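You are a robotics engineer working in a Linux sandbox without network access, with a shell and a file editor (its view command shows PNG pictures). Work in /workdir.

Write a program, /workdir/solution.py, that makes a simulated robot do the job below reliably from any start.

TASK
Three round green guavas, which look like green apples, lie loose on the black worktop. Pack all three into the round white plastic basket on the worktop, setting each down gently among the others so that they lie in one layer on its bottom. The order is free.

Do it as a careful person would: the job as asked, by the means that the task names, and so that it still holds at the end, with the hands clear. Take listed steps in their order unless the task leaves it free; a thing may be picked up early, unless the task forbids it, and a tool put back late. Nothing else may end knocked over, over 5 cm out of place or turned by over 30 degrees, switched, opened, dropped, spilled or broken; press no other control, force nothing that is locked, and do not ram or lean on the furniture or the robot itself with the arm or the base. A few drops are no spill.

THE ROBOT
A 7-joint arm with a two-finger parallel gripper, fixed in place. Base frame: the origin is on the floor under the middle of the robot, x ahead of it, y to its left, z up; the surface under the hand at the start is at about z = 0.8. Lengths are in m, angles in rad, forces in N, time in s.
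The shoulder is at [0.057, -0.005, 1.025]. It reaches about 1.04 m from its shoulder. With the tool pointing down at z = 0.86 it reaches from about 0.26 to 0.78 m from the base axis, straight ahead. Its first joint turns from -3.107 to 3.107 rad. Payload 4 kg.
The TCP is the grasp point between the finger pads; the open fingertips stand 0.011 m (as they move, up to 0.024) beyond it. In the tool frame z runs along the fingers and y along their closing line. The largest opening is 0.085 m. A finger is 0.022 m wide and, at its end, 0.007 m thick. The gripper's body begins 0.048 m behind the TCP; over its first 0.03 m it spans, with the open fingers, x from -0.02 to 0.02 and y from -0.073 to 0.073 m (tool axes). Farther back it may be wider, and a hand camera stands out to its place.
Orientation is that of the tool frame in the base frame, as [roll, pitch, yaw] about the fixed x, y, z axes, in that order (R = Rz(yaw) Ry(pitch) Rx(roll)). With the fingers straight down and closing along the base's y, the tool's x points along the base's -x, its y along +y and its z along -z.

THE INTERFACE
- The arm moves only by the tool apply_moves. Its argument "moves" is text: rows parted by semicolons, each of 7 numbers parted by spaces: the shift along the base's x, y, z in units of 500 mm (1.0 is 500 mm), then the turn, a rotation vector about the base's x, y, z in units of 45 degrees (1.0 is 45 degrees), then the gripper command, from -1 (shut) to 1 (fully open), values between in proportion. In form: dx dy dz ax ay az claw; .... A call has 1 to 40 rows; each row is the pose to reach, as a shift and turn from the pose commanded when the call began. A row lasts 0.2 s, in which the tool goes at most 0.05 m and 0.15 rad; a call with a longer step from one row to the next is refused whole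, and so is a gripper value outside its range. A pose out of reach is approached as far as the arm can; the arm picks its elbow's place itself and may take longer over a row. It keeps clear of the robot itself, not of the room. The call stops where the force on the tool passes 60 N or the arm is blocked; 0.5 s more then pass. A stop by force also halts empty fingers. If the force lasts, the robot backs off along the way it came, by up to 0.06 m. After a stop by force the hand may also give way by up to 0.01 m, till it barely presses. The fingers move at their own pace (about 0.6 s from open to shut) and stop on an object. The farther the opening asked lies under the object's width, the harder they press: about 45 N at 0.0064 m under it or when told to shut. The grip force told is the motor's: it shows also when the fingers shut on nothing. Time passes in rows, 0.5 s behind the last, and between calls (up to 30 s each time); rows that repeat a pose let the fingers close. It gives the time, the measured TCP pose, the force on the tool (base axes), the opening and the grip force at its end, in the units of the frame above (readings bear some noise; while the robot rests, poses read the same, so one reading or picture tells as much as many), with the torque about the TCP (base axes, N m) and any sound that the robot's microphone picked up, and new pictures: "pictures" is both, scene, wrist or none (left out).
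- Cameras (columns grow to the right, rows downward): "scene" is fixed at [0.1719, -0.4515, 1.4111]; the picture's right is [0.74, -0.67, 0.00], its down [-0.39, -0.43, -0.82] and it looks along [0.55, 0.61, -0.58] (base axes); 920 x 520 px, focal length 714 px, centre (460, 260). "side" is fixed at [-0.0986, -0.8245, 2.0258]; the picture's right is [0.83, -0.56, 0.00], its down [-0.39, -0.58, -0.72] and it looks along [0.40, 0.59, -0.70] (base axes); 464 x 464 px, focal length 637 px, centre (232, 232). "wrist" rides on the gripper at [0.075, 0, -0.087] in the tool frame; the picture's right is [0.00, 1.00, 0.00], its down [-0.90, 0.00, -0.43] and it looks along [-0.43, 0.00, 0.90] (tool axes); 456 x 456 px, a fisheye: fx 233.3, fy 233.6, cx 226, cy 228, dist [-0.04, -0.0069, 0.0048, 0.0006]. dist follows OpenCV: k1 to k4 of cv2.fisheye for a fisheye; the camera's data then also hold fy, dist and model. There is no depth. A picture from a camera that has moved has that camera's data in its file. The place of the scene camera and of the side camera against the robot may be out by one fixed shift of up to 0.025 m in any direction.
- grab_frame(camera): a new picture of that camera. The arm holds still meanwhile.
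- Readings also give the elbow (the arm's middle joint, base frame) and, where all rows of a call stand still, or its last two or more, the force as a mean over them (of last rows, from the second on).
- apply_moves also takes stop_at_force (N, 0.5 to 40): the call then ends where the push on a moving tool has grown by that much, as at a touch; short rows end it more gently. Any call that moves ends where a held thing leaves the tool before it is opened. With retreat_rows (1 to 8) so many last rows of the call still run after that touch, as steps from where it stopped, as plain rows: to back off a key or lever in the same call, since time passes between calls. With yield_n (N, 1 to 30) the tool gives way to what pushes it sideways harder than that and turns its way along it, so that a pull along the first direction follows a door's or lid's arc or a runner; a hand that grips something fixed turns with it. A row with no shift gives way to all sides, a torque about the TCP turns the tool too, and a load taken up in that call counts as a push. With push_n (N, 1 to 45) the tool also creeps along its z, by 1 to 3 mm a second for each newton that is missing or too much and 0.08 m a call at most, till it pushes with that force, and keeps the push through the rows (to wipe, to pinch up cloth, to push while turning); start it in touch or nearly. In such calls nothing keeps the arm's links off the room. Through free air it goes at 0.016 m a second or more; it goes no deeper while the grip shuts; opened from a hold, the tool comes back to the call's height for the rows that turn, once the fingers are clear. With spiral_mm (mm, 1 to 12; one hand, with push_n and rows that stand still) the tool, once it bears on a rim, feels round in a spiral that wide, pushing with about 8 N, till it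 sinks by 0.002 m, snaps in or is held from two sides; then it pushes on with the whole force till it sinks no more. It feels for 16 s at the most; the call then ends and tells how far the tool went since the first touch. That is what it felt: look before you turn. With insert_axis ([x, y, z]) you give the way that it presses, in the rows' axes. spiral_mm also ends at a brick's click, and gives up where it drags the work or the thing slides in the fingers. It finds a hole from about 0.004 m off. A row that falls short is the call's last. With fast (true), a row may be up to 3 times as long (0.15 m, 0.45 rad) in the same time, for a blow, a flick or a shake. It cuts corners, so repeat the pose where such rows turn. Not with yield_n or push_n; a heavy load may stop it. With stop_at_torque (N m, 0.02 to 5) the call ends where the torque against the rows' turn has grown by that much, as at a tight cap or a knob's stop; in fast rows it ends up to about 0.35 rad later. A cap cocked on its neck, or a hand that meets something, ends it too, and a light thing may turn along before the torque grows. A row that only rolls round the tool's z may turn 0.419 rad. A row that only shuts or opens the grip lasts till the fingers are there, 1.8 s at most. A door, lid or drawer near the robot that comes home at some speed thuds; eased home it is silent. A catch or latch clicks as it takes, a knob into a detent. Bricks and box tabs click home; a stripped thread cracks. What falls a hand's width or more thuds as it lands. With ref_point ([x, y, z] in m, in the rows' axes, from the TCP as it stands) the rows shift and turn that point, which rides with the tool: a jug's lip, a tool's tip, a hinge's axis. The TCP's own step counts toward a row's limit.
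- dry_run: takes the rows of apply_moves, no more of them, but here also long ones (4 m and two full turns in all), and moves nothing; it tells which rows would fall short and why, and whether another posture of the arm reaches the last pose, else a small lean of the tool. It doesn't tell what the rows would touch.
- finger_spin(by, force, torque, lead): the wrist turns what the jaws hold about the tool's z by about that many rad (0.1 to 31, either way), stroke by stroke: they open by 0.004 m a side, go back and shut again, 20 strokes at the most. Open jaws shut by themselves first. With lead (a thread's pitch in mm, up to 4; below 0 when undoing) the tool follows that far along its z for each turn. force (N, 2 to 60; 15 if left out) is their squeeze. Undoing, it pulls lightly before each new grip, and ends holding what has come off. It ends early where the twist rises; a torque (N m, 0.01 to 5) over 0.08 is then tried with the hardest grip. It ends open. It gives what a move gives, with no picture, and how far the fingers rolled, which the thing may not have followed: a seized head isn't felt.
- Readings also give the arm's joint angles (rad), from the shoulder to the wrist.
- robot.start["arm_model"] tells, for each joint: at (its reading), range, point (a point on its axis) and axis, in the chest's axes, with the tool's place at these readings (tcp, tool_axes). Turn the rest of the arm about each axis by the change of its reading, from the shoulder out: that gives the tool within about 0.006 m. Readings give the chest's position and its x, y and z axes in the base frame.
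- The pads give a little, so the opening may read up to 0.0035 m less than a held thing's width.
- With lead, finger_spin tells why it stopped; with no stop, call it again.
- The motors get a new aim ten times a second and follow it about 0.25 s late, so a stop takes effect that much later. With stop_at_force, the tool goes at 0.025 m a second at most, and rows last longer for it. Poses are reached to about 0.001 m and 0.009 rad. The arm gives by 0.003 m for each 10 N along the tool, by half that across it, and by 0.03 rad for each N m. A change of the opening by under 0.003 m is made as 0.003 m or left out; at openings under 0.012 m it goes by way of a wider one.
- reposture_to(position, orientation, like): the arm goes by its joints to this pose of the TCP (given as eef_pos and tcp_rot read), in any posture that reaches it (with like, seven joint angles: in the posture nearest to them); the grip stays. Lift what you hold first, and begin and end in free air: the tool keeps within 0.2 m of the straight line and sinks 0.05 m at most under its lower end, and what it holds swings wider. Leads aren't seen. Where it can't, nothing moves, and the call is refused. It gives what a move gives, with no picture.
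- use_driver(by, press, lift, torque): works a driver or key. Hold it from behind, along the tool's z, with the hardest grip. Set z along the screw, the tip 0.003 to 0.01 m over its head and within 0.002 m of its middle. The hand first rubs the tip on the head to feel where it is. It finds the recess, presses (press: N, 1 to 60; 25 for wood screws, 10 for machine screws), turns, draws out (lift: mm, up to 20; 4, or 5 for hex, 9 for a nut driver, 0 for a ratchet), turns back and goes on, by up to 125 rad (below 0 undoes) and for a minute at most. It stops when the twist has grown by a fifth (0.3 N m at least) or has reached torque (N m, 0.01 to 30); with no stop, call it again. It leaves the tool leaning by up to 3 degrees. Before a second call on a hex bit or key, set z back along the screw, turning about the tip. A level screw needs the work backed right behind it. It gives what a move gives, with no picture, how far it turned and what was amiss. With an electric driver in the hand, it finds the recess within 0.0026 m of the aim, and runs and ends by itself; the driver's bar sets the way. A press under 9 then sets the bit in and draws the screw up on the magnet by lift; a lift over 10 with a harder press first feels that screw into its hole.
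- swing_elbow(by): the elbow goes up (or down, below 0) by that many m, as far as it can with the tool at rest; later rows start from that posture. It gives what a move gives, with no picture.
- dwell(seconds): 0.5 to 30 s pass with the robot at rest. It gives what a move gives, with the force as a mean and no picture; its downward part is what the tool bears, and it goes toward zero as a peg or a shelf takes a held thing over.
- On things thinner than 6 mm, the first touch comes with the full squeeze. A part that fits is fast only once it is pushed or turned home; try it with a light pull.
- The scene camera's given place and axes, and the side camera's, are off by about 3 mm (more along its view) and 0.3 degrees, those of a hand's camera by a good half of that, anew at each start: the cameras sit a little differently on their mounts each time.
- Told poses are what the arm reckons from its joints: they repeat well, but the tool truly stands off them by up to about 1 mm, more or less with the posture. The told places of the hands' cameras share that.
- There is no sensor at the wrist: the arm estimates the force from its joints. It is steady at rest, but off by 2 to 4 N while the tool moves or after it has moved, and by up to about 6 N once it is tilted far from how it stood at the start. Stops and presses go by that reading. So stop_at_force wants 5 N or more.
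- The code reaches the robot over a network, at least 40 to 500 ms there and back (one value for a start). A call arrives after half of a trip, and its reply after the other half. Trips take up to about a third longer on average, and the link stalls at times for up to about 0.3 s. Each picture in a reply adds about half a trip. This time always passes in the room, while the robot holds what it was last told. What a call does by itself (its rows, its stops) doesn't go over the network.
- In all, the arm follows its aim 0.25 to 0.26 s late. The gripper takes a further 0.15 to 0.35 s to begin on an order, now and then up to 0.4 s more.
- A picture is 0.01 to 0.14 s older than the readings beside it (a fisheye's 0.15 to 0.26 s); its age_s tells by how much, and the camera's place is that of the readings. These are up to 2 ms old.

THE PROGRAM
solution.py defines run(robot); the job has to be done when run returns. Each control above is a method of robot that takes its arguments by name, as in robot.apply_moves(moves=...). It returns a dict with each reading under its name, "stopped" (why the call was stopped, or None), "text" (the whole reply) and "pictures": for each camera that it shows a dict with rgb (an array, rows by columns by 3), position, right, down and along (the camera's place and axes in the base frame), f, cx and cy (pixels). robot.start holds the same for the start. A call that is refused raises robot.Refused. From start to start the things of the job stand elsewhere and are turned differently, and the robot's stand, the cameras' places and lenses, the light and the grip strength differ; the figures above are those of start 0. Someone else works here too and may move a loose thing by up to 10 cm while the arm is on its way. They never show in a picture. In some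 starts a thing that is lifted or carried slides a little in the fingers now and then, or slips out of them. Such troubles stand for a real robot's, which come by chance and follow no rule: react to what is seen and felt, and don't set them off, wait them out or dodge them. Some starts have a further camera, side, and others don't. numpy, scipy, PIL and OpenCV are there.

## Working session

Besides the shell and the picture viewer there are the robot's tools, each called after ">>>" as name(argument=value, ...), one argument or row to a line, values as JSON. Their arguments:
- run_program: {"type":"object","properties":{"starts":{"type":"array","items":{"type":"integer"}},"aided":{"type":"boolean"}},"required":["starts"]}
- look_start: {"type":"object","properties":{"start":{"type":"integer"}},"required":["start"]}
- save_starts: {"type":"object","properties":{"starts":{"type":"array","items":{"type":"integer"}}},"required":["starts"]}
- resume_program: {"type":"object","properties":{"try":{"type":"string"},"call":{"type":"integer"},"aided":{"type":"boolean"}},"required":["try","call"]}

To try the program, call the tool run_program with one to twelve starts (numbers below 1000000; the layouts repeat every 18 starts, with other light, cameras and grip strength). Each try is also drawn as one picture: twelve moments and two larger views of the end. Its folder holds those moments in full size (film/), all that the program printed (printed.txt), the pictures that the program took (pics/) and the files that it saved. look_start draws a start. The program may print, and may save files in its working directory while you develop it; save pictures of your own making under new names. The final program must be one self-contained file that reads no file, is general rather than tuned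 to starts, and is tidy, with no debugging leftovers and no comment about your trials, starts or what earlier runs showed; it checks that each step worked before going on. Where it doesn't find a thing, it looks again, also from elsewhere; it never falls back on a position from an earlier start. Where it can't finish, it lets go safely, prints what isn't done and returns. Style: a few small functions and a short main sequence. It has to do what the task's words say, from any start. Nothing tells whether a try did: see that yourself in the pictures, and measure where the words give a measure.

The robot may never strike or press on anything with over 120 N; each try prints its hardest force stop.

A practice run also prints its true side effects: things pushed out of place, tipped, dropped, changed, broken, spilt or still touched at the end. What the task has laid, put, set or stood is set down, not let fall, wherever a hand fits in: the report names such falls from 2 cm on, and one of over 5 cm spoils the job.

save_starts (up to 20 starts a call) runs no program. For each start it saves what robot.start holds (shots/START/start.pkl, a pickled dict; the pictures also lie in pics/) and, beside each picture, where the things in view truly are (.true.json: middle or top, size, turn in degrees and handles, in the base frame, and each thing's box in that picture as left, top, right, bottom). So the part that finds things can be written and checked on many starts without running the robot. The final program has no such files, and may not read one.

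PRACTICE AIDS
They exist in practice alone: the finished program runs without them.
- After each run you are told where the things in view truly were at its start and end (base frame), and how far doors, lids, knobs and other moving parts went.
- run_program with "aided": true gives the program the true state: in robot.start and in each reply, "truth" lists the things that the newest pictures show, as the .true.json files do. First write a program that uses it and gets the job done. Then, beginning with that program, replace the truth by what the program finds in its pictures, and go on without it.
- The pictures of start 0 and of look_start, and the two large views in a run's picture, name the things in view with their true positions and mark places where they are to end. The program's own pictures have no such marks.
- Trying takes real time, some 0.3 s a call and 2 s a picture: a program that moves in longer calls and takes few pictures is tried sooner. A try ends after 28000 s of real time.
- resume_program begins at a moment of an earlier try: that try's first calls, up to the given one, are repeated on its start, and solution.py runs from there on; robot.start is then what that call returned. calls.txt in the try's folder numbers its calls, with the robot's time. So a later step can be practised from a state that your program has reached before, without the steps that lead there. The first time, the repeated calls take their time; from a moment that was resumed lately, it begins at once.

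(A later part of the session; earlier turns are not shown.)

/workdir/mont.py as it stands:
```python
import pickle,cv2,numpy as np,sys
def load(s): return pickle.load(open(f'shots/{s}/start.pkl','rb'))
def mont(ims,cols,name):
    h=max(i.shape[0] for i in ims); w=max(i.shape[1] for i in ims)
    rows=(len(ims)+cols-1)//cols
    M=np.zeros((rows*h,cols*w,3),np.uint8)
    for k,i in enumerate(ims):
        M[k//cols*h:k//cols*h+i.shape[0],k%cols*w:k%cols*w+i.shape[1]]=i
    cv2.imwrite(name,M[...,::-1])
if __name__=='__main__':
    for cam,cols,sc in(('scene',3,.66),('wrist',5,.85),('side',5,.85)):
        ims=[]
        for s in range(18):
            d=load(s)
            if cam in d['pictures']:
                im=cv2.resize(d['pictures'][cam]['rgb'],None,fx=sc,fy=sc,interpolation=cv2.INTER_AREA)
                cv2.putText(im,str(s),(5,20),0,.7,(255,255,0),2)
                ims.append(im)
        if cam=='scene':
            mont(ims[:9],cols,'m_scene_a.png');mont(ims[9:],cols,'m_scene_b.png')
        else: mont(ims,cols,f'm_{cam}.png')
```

View /workdir/m_side.png

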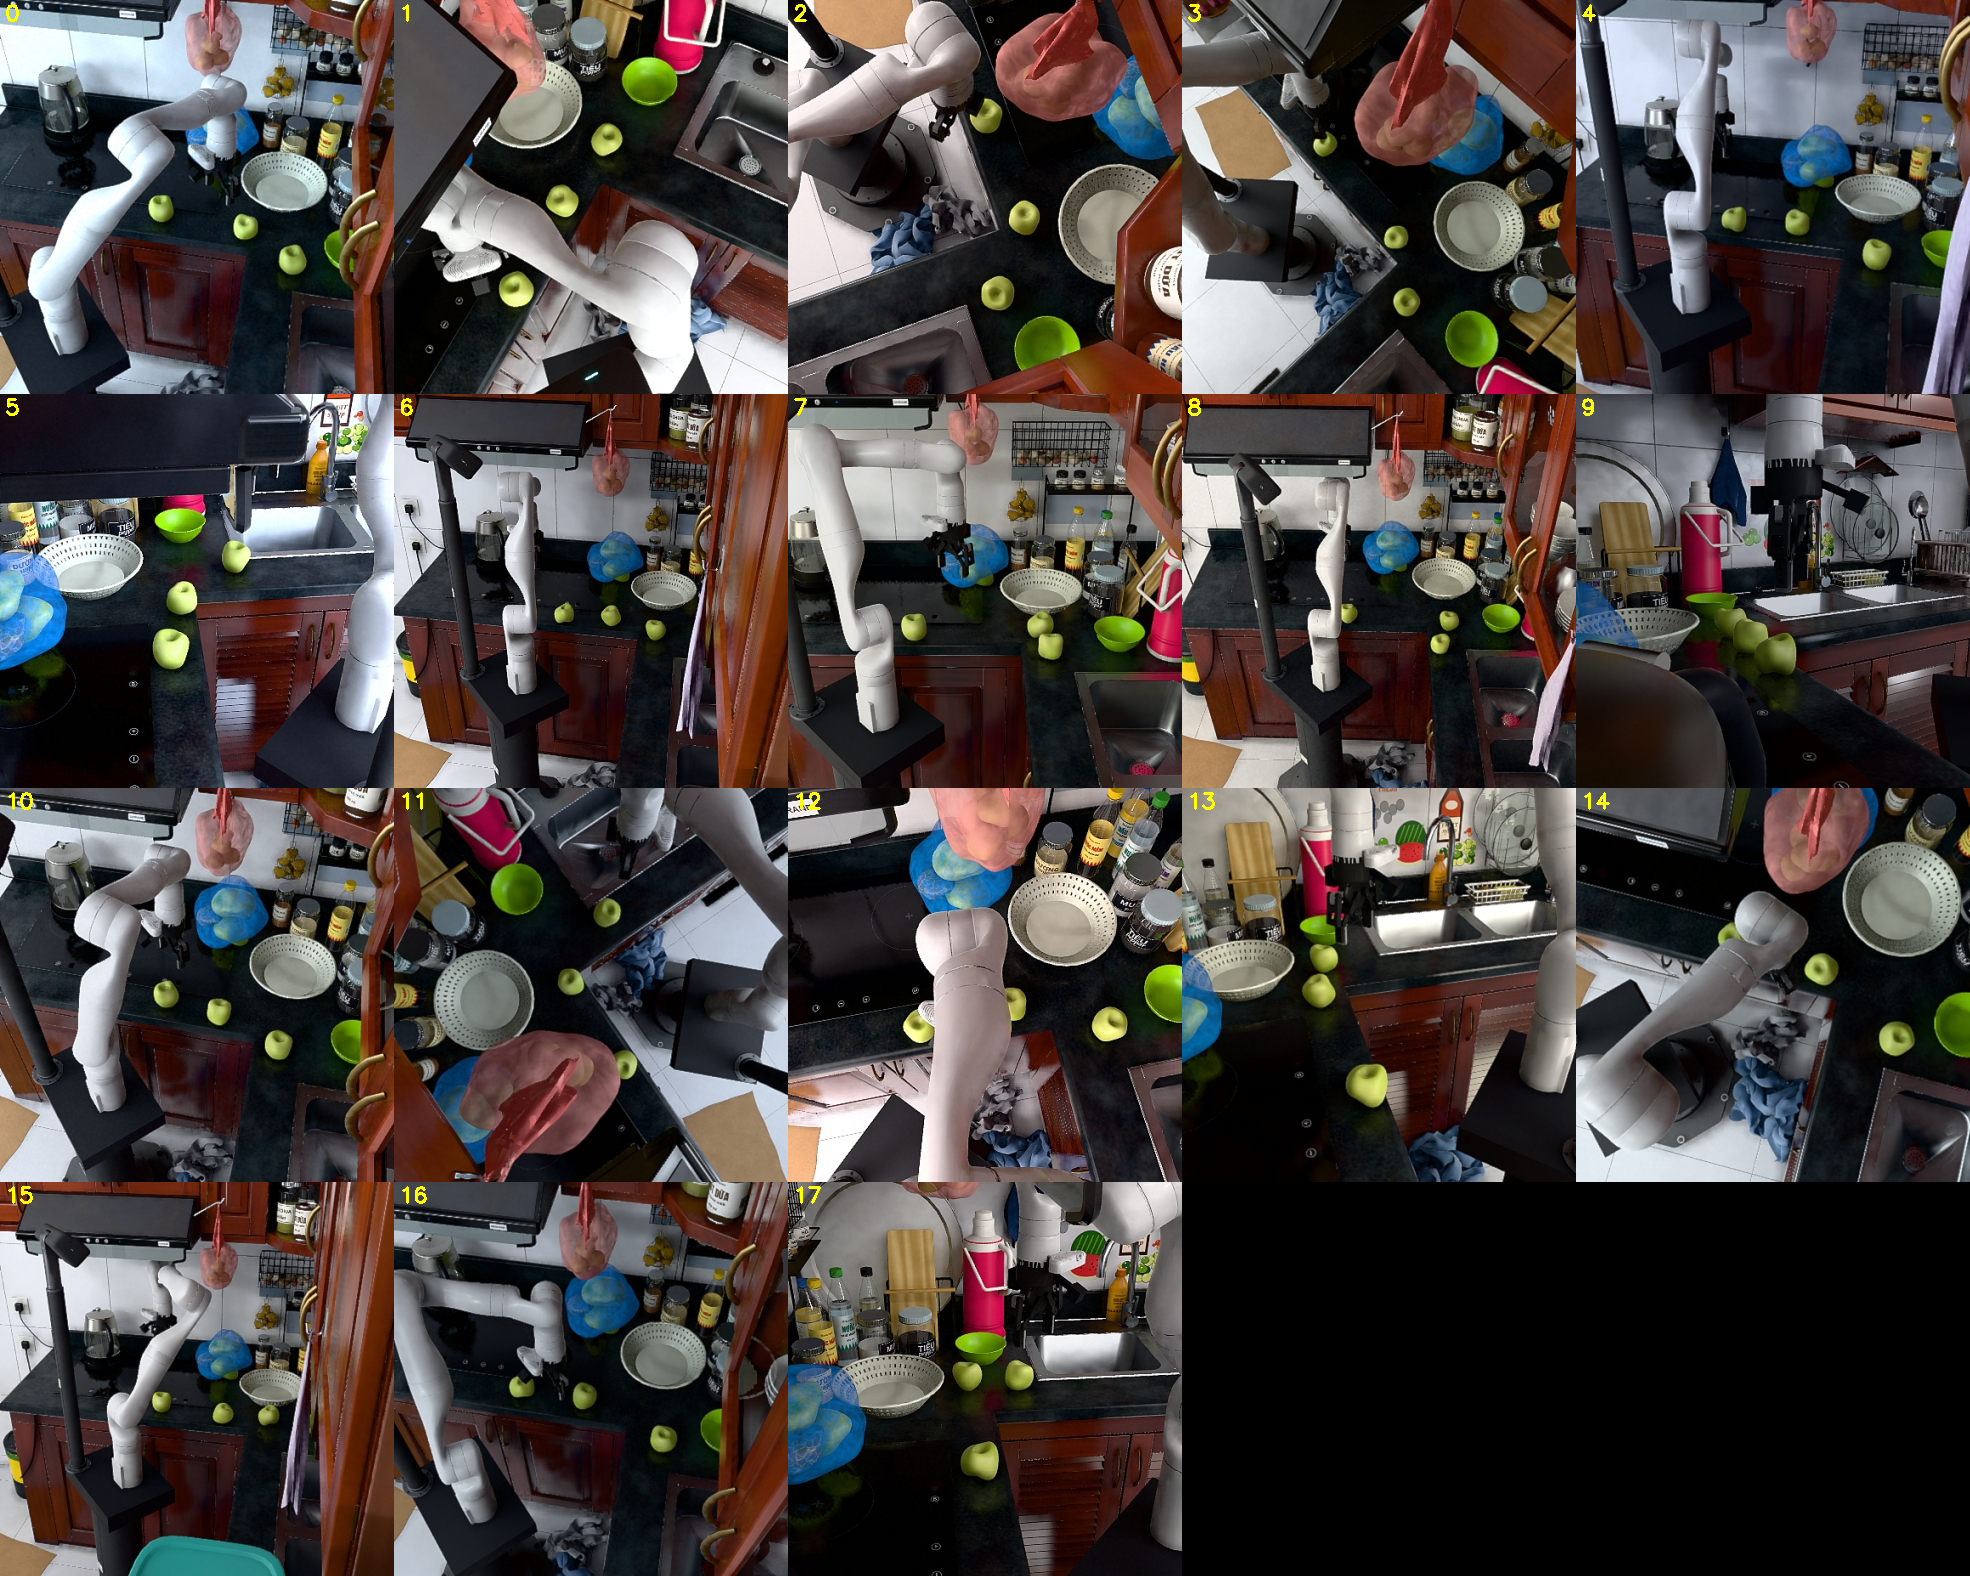

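```bash
cd /workdir; python3 -c "
import json,pickle,numpy as np
seen={}
for s in range(18):
    d=pickle.load(open(f'shots/{s}/start.pkl','rb'))
    T=[]
    for c in ('scene','wrist','side'):
        T+=json.load(open(f'shots/{s}/pics/000_{c}.true.json'))['things']
    b=[t for t in T if t['name']=='guava basket'][0]['top']
    for t in T:
        if t['name'] not in seen and t['name']!='guava':
            seen[t['name']]=1; print(s,b,t)
    print(s,'elbow',d['elbow'], 'side',d['pictures']['side']['position'])
"
```

```text
0 [0.841, 0.071, 0.804] {'name': 'guava basket', 'top': [0.841, 0.071, 0.804], 'size': [0.133, 0.133], 'yaw': -135.0}
0 [0.841, 0.071, 0.804] {'name': 'second ring key', 'centre': [0.491, 0.272, 0.806], 'handles': [[0.491, 0.272, 0.807]], 'moves': 'slides', 'axis': [0.0, 0.0, -1.0], 'now': -0.0, 'shut_open': [0.0, 0.002]}
0 [0.841, 0.071, 0.804] {'name': 'plastic basket', 'centre': [0.841, 0.071, 0.83], 'size': [0.264, 0.251, 0.06], 'yaw': -135.0, 'tilt': 0, 'foot_top_z': [0.8, 0.86], 'box': [465, 178, 664, 300]}
0 [0.841, 0.071, 0.804] {'name': 'bag of dried onions', 'centre': [0.587, 0.124, 1.46], 'size': [0.156, 0.136, 0.291], 'yaw': -135.0, 'tilt': 2, 'foot_top_z': [1.313, 1.608]}
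0 [0.841, 0.071, 0.804] {'name': 'pepper jar lid', 'centre': [0.936, -0.118, 0.944], 'size': [0.089, 0.088, 0.015], 'yaw': -100.0, 'tilt': 0, 'foot_top_z': [0.936, 0.951], 'box': [698, 181, 777, 228]}
0 [0.841, 0.071, 0.804] {'name': 'plastic bowl', 'centre': [0.813, -0.247, 0.827], 'size': [0.144, 0.137, 0.054], 'yaw': -135.0, 'tilt': 0, 'foot_top_z': [0.8, 0.854], 'box': [697, 317, 836, 420]}
0 [0.841, 0.071, 0.804] {'name': 'hob plus key', 'centre': [0.407, 0.357, 0.806], 'handles': [[0.407, 0.357, 0.807]], 'moves': 'slides', 'axis': [0.0, 0.0, -1.0], 'now': -0.0, 'shut_open': [0.0, 0.002], 'box': [173, 287, 187, 296]}
0 [0.841, 0.071, 0.804] {'name': 'bag of greens', 'centre': [0.795, 0.345, 0.893], 'corners': [[0.806, 0.21, 0.925], [0.909, 0.381, 0.871], [0.753, 0.475, 0.884], [0.67, 0.307, 0.855]], 'top_z': 0.995, 'box': [334, 90, 491, 220]}
0 [0.841, 0.071, 0.804] {'name': 'pepper jar', 'centre': [0.936, -0.118, 0.874], 'size': [0.104, 0.104, 0.148], 'yaw': -100.0, 'tilt': 0, 'foot_top_z': [0.8, 0.948], 'box': [673, 205, 776, 318]}
0 elbow [0.261, -0.1168, 1.3749] side [-0.0986 -0.8245  2.0258]
1 [0.771, 0.071, 0.804] {'name': 'hob power key', 'centre': [0.293, 0.4, 0.806], 'handles': [[0.293, 0.4, 0.807]], 'moves': 'slides', 'axis': [0.0, 0.0, -1.0], 'now': -0.0, 'shut_open': [0.0, 0.002], 'box': [233, 202, 246, 212]}
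1 [0.771, 0.071, 0.804] {'name': 'hob minus key', 'centre': [0.251, 0.442, 0.806], 'handles': [[0.251, 0.442, 0.807]], 'moves': 'slides', 'axis': [0.0, 0.0, -1.0], 'now': -0.0, 'shut_open': [0.0, 0.002], 'box': [197, 193, 210, 203]}
1 [0.771, 0.071, 0.804] {'name': 'first ring key', 'centre': [0.166, 0.527, 0.806], 'handles': [[0.166, 0.527, 0.807]], 'moves': 'slides', 'axis': [0.0, 0.0, -1.0], 'now': -0.0, 'shut_open': [0.0, 0.002], 'box': [127, 176, 140, 185]}
1 [0.771, 0.071, 0.804] {'name': 'hood visor', 'centre': [0.198, 0.353, 1.437], 'handles': [[0.198, 0.354, 1.418]], 'moves': 'turns', 'axis': [-0.71, 0.71, 0.0], 'pivot': [0.198, 0.354, 1.46], 'now': -0.0, 'shut_open': [0.0, 70.0]}
1 [0.771, 0.071, 0.804] {'name': 'kettle switch', 'centre': [0.32, 0.638, 0.844], 'handles': [[0.319, 0.633, 0.848]], 'moves': 'turns', 'axis': [0.99, -0.12, 0.0], 'pivot': [0.325, 0.677, 0.844], 'now': 0.0, 'shut_open': [0.0, 14.0], 'box': [198, 75, 216, 96]}
1 elbow [0.1221, 0.0421, 1.4391] side [-0.0117  0.1605  2.0458]
2 elbow [0.2201, -0.185, 1.367] side [ 0.5337 -0.1327  2.0758]
3 [0.771, 0.071, 0.804] {'name': 'glass kettle', 'centre': [0.329, 0.715, 0.929], 'size': [0.232, 0.164, 0.215], 'yaw': -97.0, 'tilt': 0, 'foot_top_z': [0.822, 1.037], 'handles': [[0.318, 0.619, 0.957]], 'box': [244, 0, 319, 107]}
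3 [0.771, 0.071, 0.804] {'name': 'kettle base', 'centre': [0.334, 0.748, 0.817], 'size': [0.179, 0.179, 0.023], 'yaw': -97.0, 'tilt': 0, 'foot_top_z': [0.806, 0.829], 'box': [253, 75, 352, 118]}
3 elbow [0.1449, 0.105, 1.423] side [ 0.4764 -0.0742  1.7793]
4 [0.735, 0.035, 0.804] {'name': 'kettle lid', 'centre': [0.298, 0.708, 1.039], 'handles': [[0.3, 0.726, 1.063]], 'moves': 'turns', 'axis': [0.99, -0.12, 0.0], 'pivot': [0.29, 0.648, 1.04], 'now': -0.0, 'shut_open': [0.0, 82.0]}
4 elbow [0.198, 0.1631, 1.3872] side [-0.3657 -1.0723  1.7056]
5 [0.771, 0.071, 0.804] {'name': 'flask carrying handle', 'centre': [0.756, -0.346, 1.027], 'moves': 'turns', 'axis': [-0.35, -0.94, 0.0], 'pivot': [0.824, -0.363, 1.088], 'now': 0.0, 'shut_open': [-130.0, 0.0]}
5 elbow [0.1571, -0.0082, 1.434] side [-0.1651  0.7855  1.5846]
6 elbow [0.1392, 0.101, 1.4251] side [-0.5726 -1.3098  2.0422]
7 elbow [0.0881, 0.1851, 1.4019] side [-0.4978 -0.9419  1.7204]
8 elbow [0.2322, 0.1311, 1.3861] side [-0.7457 -1.112   2.2413]
9 elbow [0.1778, 0.0472, 1.4259] side [0.2604 0.7781 1.0941]
10 elbow [0.121, -0.0689, 1.4361] side [-0.1416 -0.7536  2.1337]
11 [0.735, 0.106, 0.804] {'name': 'tap spout', 'centre': [0.505, -0.624, 1.049], 'handles': [[0.507, -0.597, 1.119]], 'moves': 'turns', 'axis': [0.0, 0.0, 1.0], 'pivot': [0.499, -0.696, 0.889], 'now': -50.0, 'shut_open': [-50.0, 55.0]}
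11 [0.735, 0.106, 0.804] {'name': 'vacuum flask', 'centre': [0.782, -0.325, 0.972], 'size': [0.132, 0.168, 0.345], 'yaw': -120.0, 'tilt': 0, 'foot_top_z': [0.8, 1.145], 'handles': [[0.699, -0.329, 1.025]], 'box': [828, 198, 920, 415]}
11 [0.735, 0.106, 0.804] {'name': 'tap lever', 'centre': [0.464, -0.656, 0.849], 'handles': [[0.453, -0.643, 0.908]], 'moves': 'turns', 'axis': [0.71, -0.71, 0.0], 'pivot': [0.467, -0.658, 0.843], 'now': 0.0, 'shut_open': [0.0, 50.0]}
11 [0.735, 0.106, 0.804] {'name': 'sink plug', 'centre': [0.682, -0.541, 0.817], 'size': [0.06, 0.06, 0.028], 'yaw': -135.0, 'tilt': 0, 'foot_top_z': [0.803, 0.831]}
11 [0.735, 0.106, 0.804] {'name': 'lid', 'centre': [0.549, -0.721, 0.966], 'size': [0.03, 0.03, 0.016], 'yaw': -135.0, 'tilt': 0, 'foot_top_z': [0.958, 0.974]}
11 elbow [0.205, -0.0919, 1.4091] side [0.4566 0.0662 1.7767]
12 elbow [0.1491, -0.077, 1.4291] side [ 0.1866 -0.0389  1.7036]
13 elbow [0.1771, -0.025, 1.428] side [0.0316 0.7535 1.3878]
14 elbow [0.194, -0.091, 1.4131] side [ 0.3652 -0.1415  2.0714]
15 elbow [0.311, -0.0199, 1.3621] side [-0.5861 -1.3391  1.9631]
16 elbow [0.111, 0.2431, 1.3639] side [-0.0259 -0.6906  2.2159]
17 elbow [0.1189, 0.2188, 1.379] side [-0.1504  0.8204  1.4889]
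```

>>> save_starts(
  starts=[18,19,20,21,22,23,24,25,26,27,28,29,30,31,32,33,34,35,36,37],
)

```text
shots/18: start.pkl, pics/000_scene.true.json, pics/000_wrist.true.json, pics/000_side.true.json
shots/19: start.pkl, pics/000_scene.true.json, pics/000_wrist.true.json, pics/000_side.true.json
shots/20: start.pkl, pics/000_scene.true.json, pics/000_wrist.true.json, pics/000_side.true.json
shots/21: start.pkl, pics/000_scene.true.json, pics/000_wrist.true.json, pics/000_side.true.json
shots/22: start.pkl, pics/000_scene.true.json, pics/000_wrist.true.json, pics/000_side.true.json
shots/23: start.pkl, pics/000_scene.true.json, pics/000_wrist.true.json, pics/000_side.true.json
shots/24: start.pkl, pics/000_scene.true.json, pics/000_wrist.true.json, pics/000_side.true.json
shots/25: start.pkl, pics/000_scene.true.json, pics/000_wrist.true.json, pics/000_side.true.json
shots/26: start.pkl, pics/000_scene.true.json, pics/000_wrist.true.json, pics/000_side.true.json
shots/27: start.pkl, pics/000_scene.true.json, pics/000_wrist.true.json, pics/000_side.true.json
shots/28: start.pkl, pics/000_scene.true.json, pics/000_wrist.true.json, pics/000_side.true.json
shots/29: start.pkl, pics/000_scene.true.json, pics/000_wrist.true.json, pics/000_side.true.json
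shots/30: start.pkl, pics/000_scene.true.json, pics/000_wrist.true.json, pics/000_side.true.json
shots/31: start.pkl, pics/000_scene.true.json, pics/000_wrist.true.json, pics/000_side.true.json
shots/32: start.pkl, pics/000_scene.true.json, pics/000_wrist.true.json, pics/000_side.true.json
shots/33: start.pkl, pics/000_scene.true.json, pics/000_wrist.true.json, pics/000_side.true.json
shots/34: start.pkl, pics/000_scene.true.json, pics/000_wrist.true.json, pics/000_side.true.json
shots/35: start.pkl, pics/000_scene.true.json, pics/000_wrist.true.json, pics/000_side.true.json
shots/36: start.pkl, pics/000_scene.true.json, pics/000_wrist.true.json, pics/000_side.true.json
shots/37: start.pkl, pics/000_scene.true.json, pics/000_wrist.true.json, pics/000_side.true.json
```

```bash
cd /workdir; python3 -c "
import json,pickle,numpy as np,cv2
from mont import *
for s in range(18,38):
    d=load(s)
    T={}
    for c in d['pictures']:
        for t in json.load(open(f'shots/{s}/pics/000_{c}.true.json'))['things']:
            T[(t['name'],tuple(t.get('centre',t.get('top'))))]=t
    print('==',s,d['eef_pos'],d['joint angles'],d['pictures']['scene']['position'],list(d['pictures']))
    print('    ',[k[1][:2] for k in sorted(T) if 'guava' in k[0]])
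a=cv2.resize(load(3)['pictures']['wrist']['rgb'],None,fx=2,fy=2,interpolation=cv2.INTER_CUBIC)
b=cv2.resize(load(9)['pictures']['side']['rgb'],None,fx=2,fy=2,interpolation=cv2.INTER_CUBIC)
b=(255*(b/255)**.6).astype(np.uint8)
mont([a,b],2,'z.png')
"
```

```text
== 18 [0.4437, 0.1202, 1.0475] [-0.449, 0.428, -1.103, 1.559, 0.384, 1.395, 2.454] [ 0.2534 -0.4527  1.4653] ['scene', 'wrist', 'side']
     [(0.464, 0.199), (0.632, -0.006), (0.663, -0.178), (0.841, 0.071)]
== 19 [0.4947, -0.226, 1.0404] [-0.079, 0.485, 0.67, 1.325, -0.297, 1.431, -2.407] [ 0.4234 -0.048   1.7744] ['scene', 'wrist', 'side']
     [(0.314, 0.225), (0.489, 0.066), (0.615, -0.087), (0.771, 0.071)]
== 20 [0.3631, 0.2511, 1.0209] [0.485, 0.246, -0.257, 1.667, 0.065, 1.237, 2.386] [-0.059  -0.6269  1.6826] ['scene', 'wrist', 'side']
     [(0.393, 0.17), (0.574, -0.006), (0.594, -0.185), (0.771, 0.071)]
== 21 [0.4598, -0.0137, 1.0185] [2.169, -0.756, 1.499, 1.691, 0.754, 1.531, 2.409] [-0.1395 -0.6387  2.2552] ['scene', 'wrist', 'side']
     [(0.28, 0.318), (0.526, 0.023), (0.56, -0.162), (0.771, 0.071)]
== 22 [0.535, -0.0985, 0.9896] [0.267, 0.532, 0.771, 1.461, -0.375, 1.3, -2.606] [-0.0789  0.4928  1.46  ] ['scene', 'wrist', 'side']
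     [(0.287, 0.181), (0.439, 0.06), (0.526, -0.194), (0.735, 0.035)]
== 23 [0.3788, 0.3525, 0.9626] [0.763, 0.469, -0.106, 1.524, 0.052, 1.152, 2.262] [ 0.1301 -0.336   1.5784] ['scene', 'wrist', 'side']
     [(0.411, 0.169), (0.508, 0.019), (0.519, -0.208), (0.771, 0.071)]
== 24 [0.3815, -0.2697, 1.0233] [-0.527, 0.288, 0.232, 1.597, -0.068, 1.265, -2.37] [0.4485 0.0183 1.7484] ['scene', 'wrist', 'side']
     [(0.346, 0.176), (0.488, 0.061), (0.572, -0.107), (0.771, 0.071)]
== 25 [0.4282, -0.1664, 1.0746] [-0.03, 0.234, 0.517, 1.524, -0.115, 1.414, -2.592] [ 0.1576 -0.5016  1.4693] ['scene', 'wrist', 'side']
     [(0.308, 0.168), (0.523, -0.178), (0.582, -0.09), (0.735, 0.035)]
== 26 [0.4152, 0.1383, 0.9644] [-0.274, 0.387, -0.867, 1.813, 0.33, 1.093, 2.429] [-0.058  -0.5074  1.362 ] ['scene', 'wrist', 'side']
     [(0.301, 0.159), (0.433, -0.211), (0.559, -0.148), (0.735, 0.035)]
== 27 [0.4094, 0.2083, 1.0847] [-0.278, 0.768, -1.709, 1.447, 0.775, 1.754, 1.834] [ 0.2748 -0.3982  1.4976] ['scene', 'wrist', 'side']
     [(0.45, 0.108), (0.535, 0.01), (0.613, -0.075), (0.771, 0.071)]
== 28 [0.3756, 0.0258, 1.0297] [2.04, -0.665, 1.272, 1.892, 0.634, 1.494, 2.243] [ 0.4884 -0.1239  2.0762] ['scene', 'wrist', 'side']
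     [(0.349, 0.166), (0.45, 0.027), (0.521, -0.166), (0.735, 0.035)]
== 29 [0.371, -0.2727, 1.0271] [-0.6, 0.271, 0.162, 1.604, -0.045, 1.271, -2.37] [-0.0233 -0.397   1.4936] ['scene', 'wrist', 'side']
     [(0.33, 0.212), (0.449, -0.195), (0.515, 0.015), (0.735, 0.106)]
== 30 [0.5022, 0.0624, 0.9995] [-0.422, 0.51, -0.874, 1.534, 0.4, 1.286, 2.639] [ 0.4534 -0.0809  1.7326] ['scene', 'wrist', 'side']
     [(0.319, 0.234), (0.478, 0.091), (0.56, -0.122), (0.735, 0.106)]
== 31 [0.495, -0.0327, 1.0652] [-0.817, 0.829, -1.66, 1.401, 0.843, 1.754, 2.454] [-0.0424 -0.6595  2.228 ] ['scene', 'wrist', 'side']
     [(0.318, 0.287), (0.579, 0.081), (0.67, -0.067), (0.806, 0.106)]
== 32 [0.3207, 0.3222, 0.9997] [0.867, 0.298, -0.026, 1.658, 0.007, 1.185, 2.248] [ 0.1733 -0.5453  1.381 ] ['scene', 'wrist', 'side']
     [(0.428, 0.148), (0.566, -0.012), (0.629, -0.23), (0.806, 0.036)]
== 33 [0.3368, 0.3002, 0.9843] [0.709, 0.305, -0.15, 1.705, 0.049, 1.134, 2.269] [0.4931 0.0402 1.7675] ['scene', 'wrist', 'side']
     [(0.344, 0.245), (0.493, 0.04), (0.625, -0.072), (0.771, 0.071)]
== 34 [0.375, 0.3689, 1.0061] [0.857, 0.45, -0.007, 1.405, 0.005, 1.285, 2.278] [ 0.0445 -0.4504  1.3968] ['scene', 'wrist', 'side']
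     [(0.345, 0.234), (0.484, 0.095), (0.587, -0.16), (0.771, 0.071)]
== 35 [0.3663, -0.346, 1.0118] [-0.824, 0.393, 0.037, 1.475, -0.014, 1.274, -2.279] [ 0.4012 -0.0925  1.7562] ['scene', 'wrist', 'side']
     [(0.408, 0.157), (0.564, -0.186), (0.667, -0.103), (0.771, 0.071)]
== 36 [0.4486, 0.1016, 1.0543] [-0.51, 0.429, -1.131, 1.545, 0.391, 1.417, 2.494] [ 0.6047 -0.1288  1.7131] ['scene', 'wrist', 'side']
     [(0.464, 0.199), (0.632, -0.006), (0.663, -0.178), (0.841, 0.071)]
== 37 [0.5286, -0.1261, 0.9921] [0.195, 0.525, 0.749, 1.454, -0.361, 1.304, -2.56] [0.3474 0.0597 2.1369] ['scene', 'wrist', 'side']
     [(0.314, 0.225), (0.489, 0.066), (0.615, -0.087), (0.771, 0.071)]
```

View /workdir/z.png

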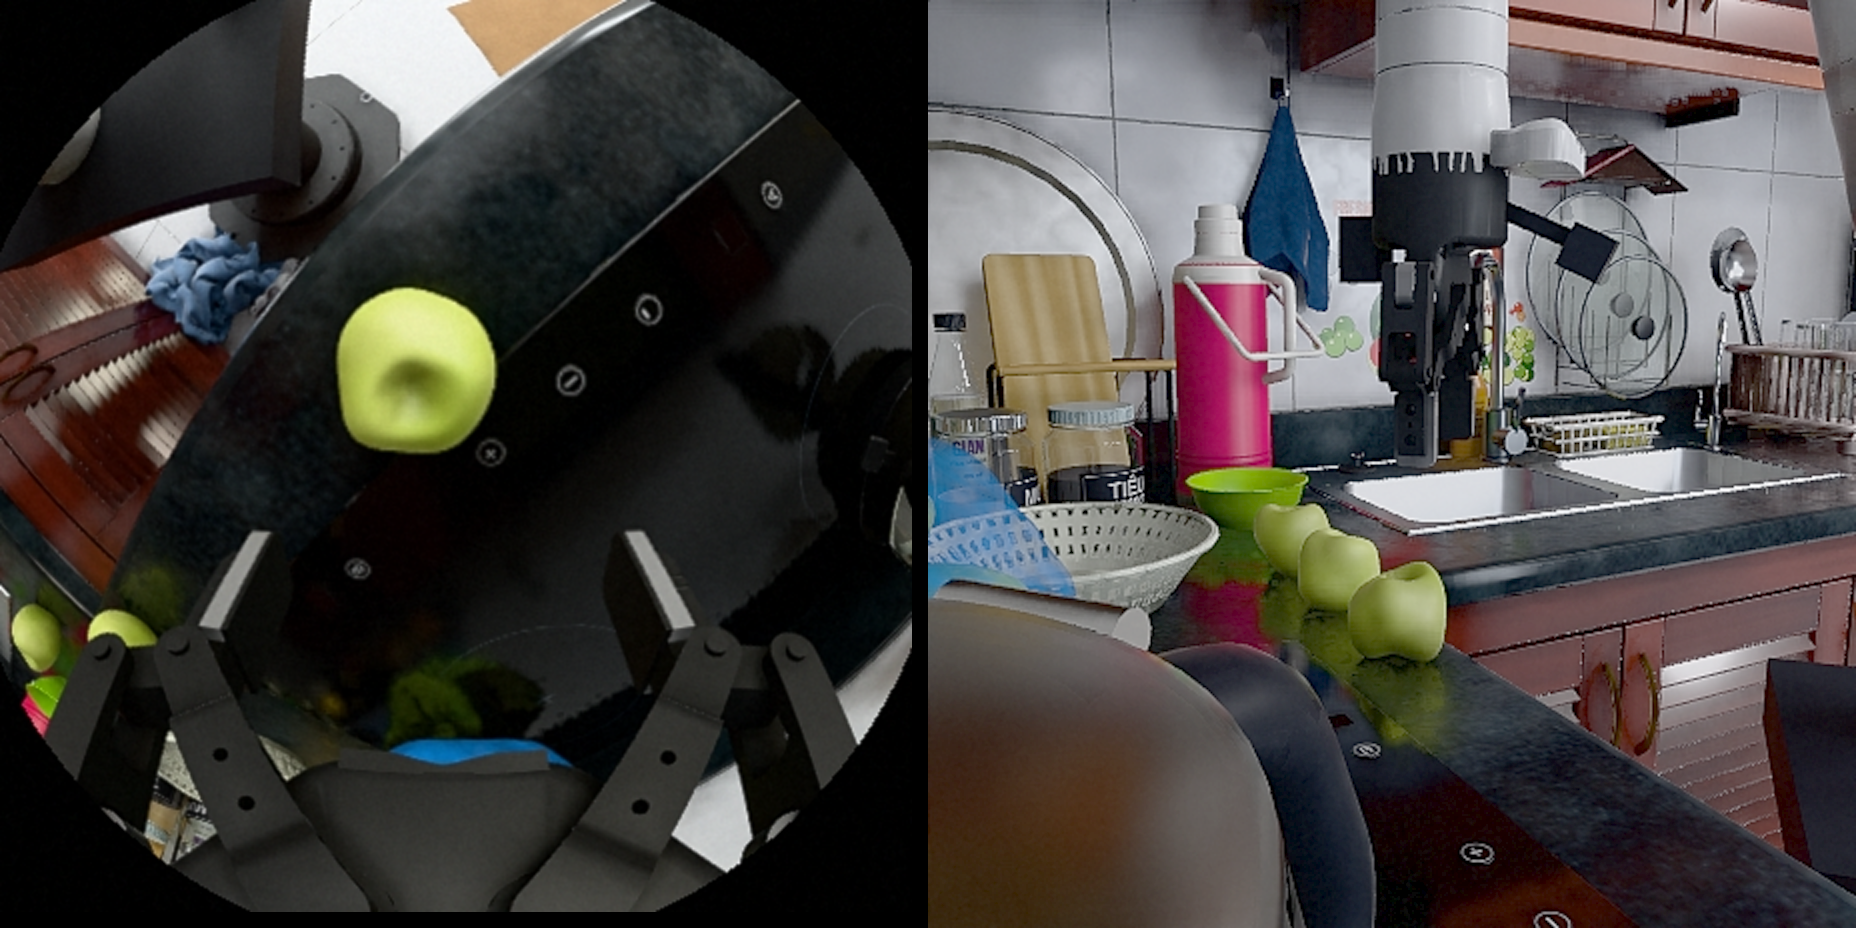

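```bash
cd /workdir; cat > kin.py <<'E'
import pickle,json,numpy as np
from scipy.spatial.transform import Rotation as Rot
from scipy.optimize import least_squares
M=pickle.load(open('/workdir/shots/0/start.pkl','rb'))['arm_model']
CH=np.array([0,0,1.0248])
def fk(q):
    R=np.eye(3);t=np.zeros(3);P=[];A=[]
    for i in range(7):
        p=R@np.array(M['point'][i])+t; a=R@np.array(M['axis'][i]);a/=np.linalg.norm(a)
        P.append(p+CH);A.append(a)
        Q=Rot.from_rotvec(a*(q[i]-M['at'][i])).as_matrix()
        R=Q@R;t=Q@(t-p)+p
    return R@np.array(M['tcp'])+t+CH,R@np.array(M['tool_axes']).T,np.array(P),np.array(A)
def hand(az,tilt,spin=0):
    return Rot.from_euler('ZYZ',[az,-tilt,spin]).as_matrix()@np.diag([1.,-1,-1])
def swivel(P):
    s,e,w=P[1],P[3],P[5]
    u=(w-s)/np.linalg.norm(w-s); up=np.array([0,0,1.])-u*u[2]; up/=np.linalg.norm(up); right=np.cross(u,up)
    return np.arctan2((e-s)@right,(e-s)@up)
def ik(p,R,sw,q0):
    def f(q):
        a,B,P,_=fk(q); return np.r_[a-p,.3*Rot.from_matrix(B@R.T).as_rotvec(),.2*(swivel(P)-sw)]
    return least_squares(f,q0).x
def clear(q,b):
    "clearance of links to onion bag and hood; b basket xy"
    p,R,P,_=fk(q)
    pts=np.vstack([np.linspace(P[1],P[3],12),np.linspace(P[3],P[5],12),np.linspace(P[5],P[6],6)])
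    o=np.array([b[0]-.255,b[1]+.053])
    d=np.hypot(np.linalg.norm(pts[:,:2]-o,axis=1),np.maximum(1.375-pts[:,2],0))-.072-.05
    u=(pts[:,0]+pts[:,1]-(b[0]+b[1]-.291))/2**.5
    v=((pts[:,1]-pts[:,0])-(b[1]-b[0]+.855))/2**.5
    h1=np.linalg.norm([np.maximum(np.abs(u)-.01,0),np.maximum(np.abs(v)-.3,0),np.maximum(1.412-pts[:,2],0)],axis=0)
    h2=np.linalg.norm([np.maximum(-u-.04,0),np.maximum(np.abs(v)-.35,0),np.maximum(1.46-pts[:,2],0)],axis=0)
    return d.min(),np.minimum(h1,h2).min()-.06
if __name__=='__main__':
    np.set_printoptions(precision=3,suppress=True)
    for s in range(38):
        d=pickle.load(open(f'shots/{s}/start.pkl','rb'))
        b=[t for t in json.load(open(f'shots/{s}/pics/000_scene.true.json'))['things'] if t['name']=='guava basket'][0]['top']
        p,R,P,_=fk(d['joint angles'])
        print(s,p-d['eef_pos'],P[3]-d['elbow'],round(np.degrees(swivel(P))),np.array(clear(d['joint angles'],b)))
    for p,t,sw in(((.38,-.06,.93),0,20),((.42,-.06,.93),0,20),((.42,-.06,.93),0,30),((.5,-.06,.95),25,30)):
        q=ik(np.array(p),hand(0,np.radians(t)),np.radians(sw),[-.5,.4,-.5,1.8,.2,1,0]);print(q,fk(q)[2][3],clear(q,(.735,.035)))
E
python3 kin.py
```

```text
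0 [-0.  0.  0.] [0.    0.    0.001] 31 [0.009 0.095]
1 [ 0.     0.001 -0.   ] [-0. -0. -0.] 2 [ 0.105 -0.018]
2 [0. 0. 0.] [0.    0.001 0.   ] 56 [ 0.033 -0.001]
3 [0.    0.    0.001] [ 0.    -0.001  0.   ] 1 [0.182 0.03 ]
4 [-0.001 -0.    -0.   ] [ 0. -0. -0.] 3 [ 0.155 -0.01 ]
5 [-0.    -0.001 -0.   ] [-0. -0.  0.] -9 [0.173 0.15 ]
6 [-0. -0. -0.] [0. 0. 0.] 0 [0.178 0.003]
7 [ 0. -0. -0.] [-0.     0.001 -0.   ] -39 [-0.008  0.003]
8 [ 0.    -0.001 -0.001] [ 0.     0.    -0.001] 5 [ 0.096 -0.009]
9 [-0. -0. -0.] [ 0. -0. -0.] 7 [0.072 0.011]
10 [-0. -0.  0.] [-0.001  0.    -0.   ] 18 [ 0.01  -0.008]
11 [ 0.001 -0.     0.   ] [ 0.  0. -0.] -5 [0.249 0.214]
12 [ 0.  0. -0.] [ 0.  0. -0.] 20 [0.031 0.071]
13 [-0. -0.  0.] [-0.001  0.     0.   ] 12 [-0.004  0.022]
14 [-0. -0. -0.] [-0.  0.  0.] 21 [0.011 0.07 ]
15 [ 0. -0. -0.] [-0.    -0.001 -0.   ] 48 [ 0.044 -0.007]
16 [ 0. -0.  0.] [-0.    -0.     0.001] -52 [0.044 0.055]
17 [ 0.  0. -0.] [-0.     0.001  0.   ] -51 [0.045 0.037]
18 [ 0. -0. -0.] [-0.    -0.001 -0.   ] 28 [0.021 0.003]
19 [-0.001  0.    -0.   ] [-0.001 -0.001  0.   ] -20 [0.158 0.133]
20 [ 0. -0.  0.] [-0.  0.  0.] 5 [ 0.081 -0.   ]
21 [ 0. -0. -0.] [ 0.    -0.    -0.001] 58 [0.035 0.107]
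22 [-0. -0. -0.] [ 0.001 -0.001  0.   ] -24 [0.018 0.038]
23 [-0.     0.     0.001] [-0.  0.  0.] 4 [0.134 0.012]
24 [-0.  0. -0.] [-0.  0. -0.] -4 [0.258 0.224]
25 [-0.    -0.001 -0.001] [ 0.001 -0.    -0.   ] -9 [0.124 0.105]
26 [-0.  0. -0.] [-0.001 -0.     0.   ] 20 [0.004 0.035]
27 [-0. -0. -0.] [ 0. -0. -0.] 65 [ 0.002 -0.033]
28 [0. 0. 0.] [ 0.  0. -0.] 55 [0.005 0.042]
29 [-0. -0. -0.] [-0.  0. -0.] -3 [0.269 0.232]
30 [ 0.    -0.    -0.001] [ 0.    -0.    -0.001] 26 [-0.002  0.102]
31 [ 0. -0. -0.] [ 0.    -0.001 -0.   ] 67 [0.077 0.114]
32 [ 0.  0. -0.] [-0. -0. -0.] 1 [0.205 0.007]
33 [0.    0.001 0.   ] [-0.    -0.     0.001] 3 [0.136 0.017]
34 [ 0. -0. -0.] [ 0. -0. -0.] 1 [ 0.144 -0.008]
35 [-0. -0. -0.] [-0.  0.  0.] 0 [0.303 0.262]
36 [-0. -0.  0.] [-0.  0. -0.] 29 [0.018 0.003]
37 [-0.    -0.001 -0.   ] [ 0.    -0.001 -0.001] -23 [0.087 0.09 ]
[-0.978  0.35  -0.999  2.034  0.364  0.945 -0.212] [ 0.131 -0.12   1.422] (np.float64(0.10233305514255651), np.float64(0.1576813195768528))
[-0.807  0.402 -0.85   1.924  0.363  0.976 -0.211] [ 0.165 -0.121  1.414] (np.float64(0.0875777807210875), np.float64(0.14625609341702697))
[-0.95   0.508 -1.104  1.92   0.527  1.042 -0.383] [ 0.169 -0.168  1.395] (np.float64(0.08756708477113893), np.float64(0.16213963434961548))
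[-1.124  0.466 -1.246  2.077  0.844  0.596 -0.629] [ 0.131 -0.17   1.403] (np.float64(0.1127264242896465), np.float64(0.17635615776046623))
```

```bash
cd /workdir; cat > solution.py <<'E'
import numpy as np, pickle
from scipy.spatial.transform import Rotation as Rot
np.set_printoptions(precision=3,suppress=True)
def hand(az,tilt,spin=0):
    return Rot.from_euler('ZYZ',[az,-tilt,spin])*Rot.from_euler('x',np.pi)
def run(robot):
    st=[robot.start]; log=[]
    def go(p,R,tag,pics=None,grip=1):
        s=st[0]; d=np.array(p)-s['eef_pos']; w=(R*Rot.from_euler('xyz',s['tcp_rot']).inv()).as_rotvec()
        n=int(max(np.linalg.norm(d)/.04,np.linalg.norm(w)/.12))+1
        rows=';'.join(' '.join(f'{v:.5f}' for v in [*(d*k/n/.5),*(w*k/n/(np.pi/4)),grip]) for k in range(1,n+1))
        kw={'pictures':pics} if pics else {}
        st[0]=r=robot.apply_moves(moves=rows,**kw); log.append((tag,r))
        print(tag,r['time'],r['stopped'],np.array(r['eef_pos'])-p,r['joint angles'],r['elbow'],r['wrist_force'])
    T=robot.start['truth']
    b=np.array([t for t in T if t['name']=='guava basket'][0]['top'])
    G=sorted([t['centre'] for t in T if t['name']=='guava'])
    s=st[0]; R=Rot.from_euler('xyz',s['tcp_rot'])
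    go([*s['eef_pos'][:2],.94],R,'down')
    go([.38,-.06,.94],R,'home')
    r=st[0]=robot.reposture_to(position=[.38,-.06,.94],orientation=list(hand(0,0).as_euler('xyz')),like=[-0.98,0.35,-1.0,2.03,0.36,0.95,-0.2])
    print(r['text'])
    go([.52,-.04,.98],hand(0,.45),'survey','both')
    go([b[0]-.06,b[1],.96],hand(0,.5),'basket','both')
    for g in G:
        az=np.arctan2(g[1],g[0]-.06)
        go([g[0]-.04*np.cos(az),g[1]-.04*np.sin(az),.93],hand(az,0.1),'guava','wrist')
        go([b[0],b[1],.93],hand(.05,.45),'basket','wrist')
    go([b[0]+.04,b[1],.86],hand(.05,.45),'in','both')
    print(st[0]['text'])
    go([b[0]-.04,b[1],.95],hand(.05,.45),'out')
    pickle.dump(log,open('log.pkl','wb'))
E
```

```text
(no output)
```

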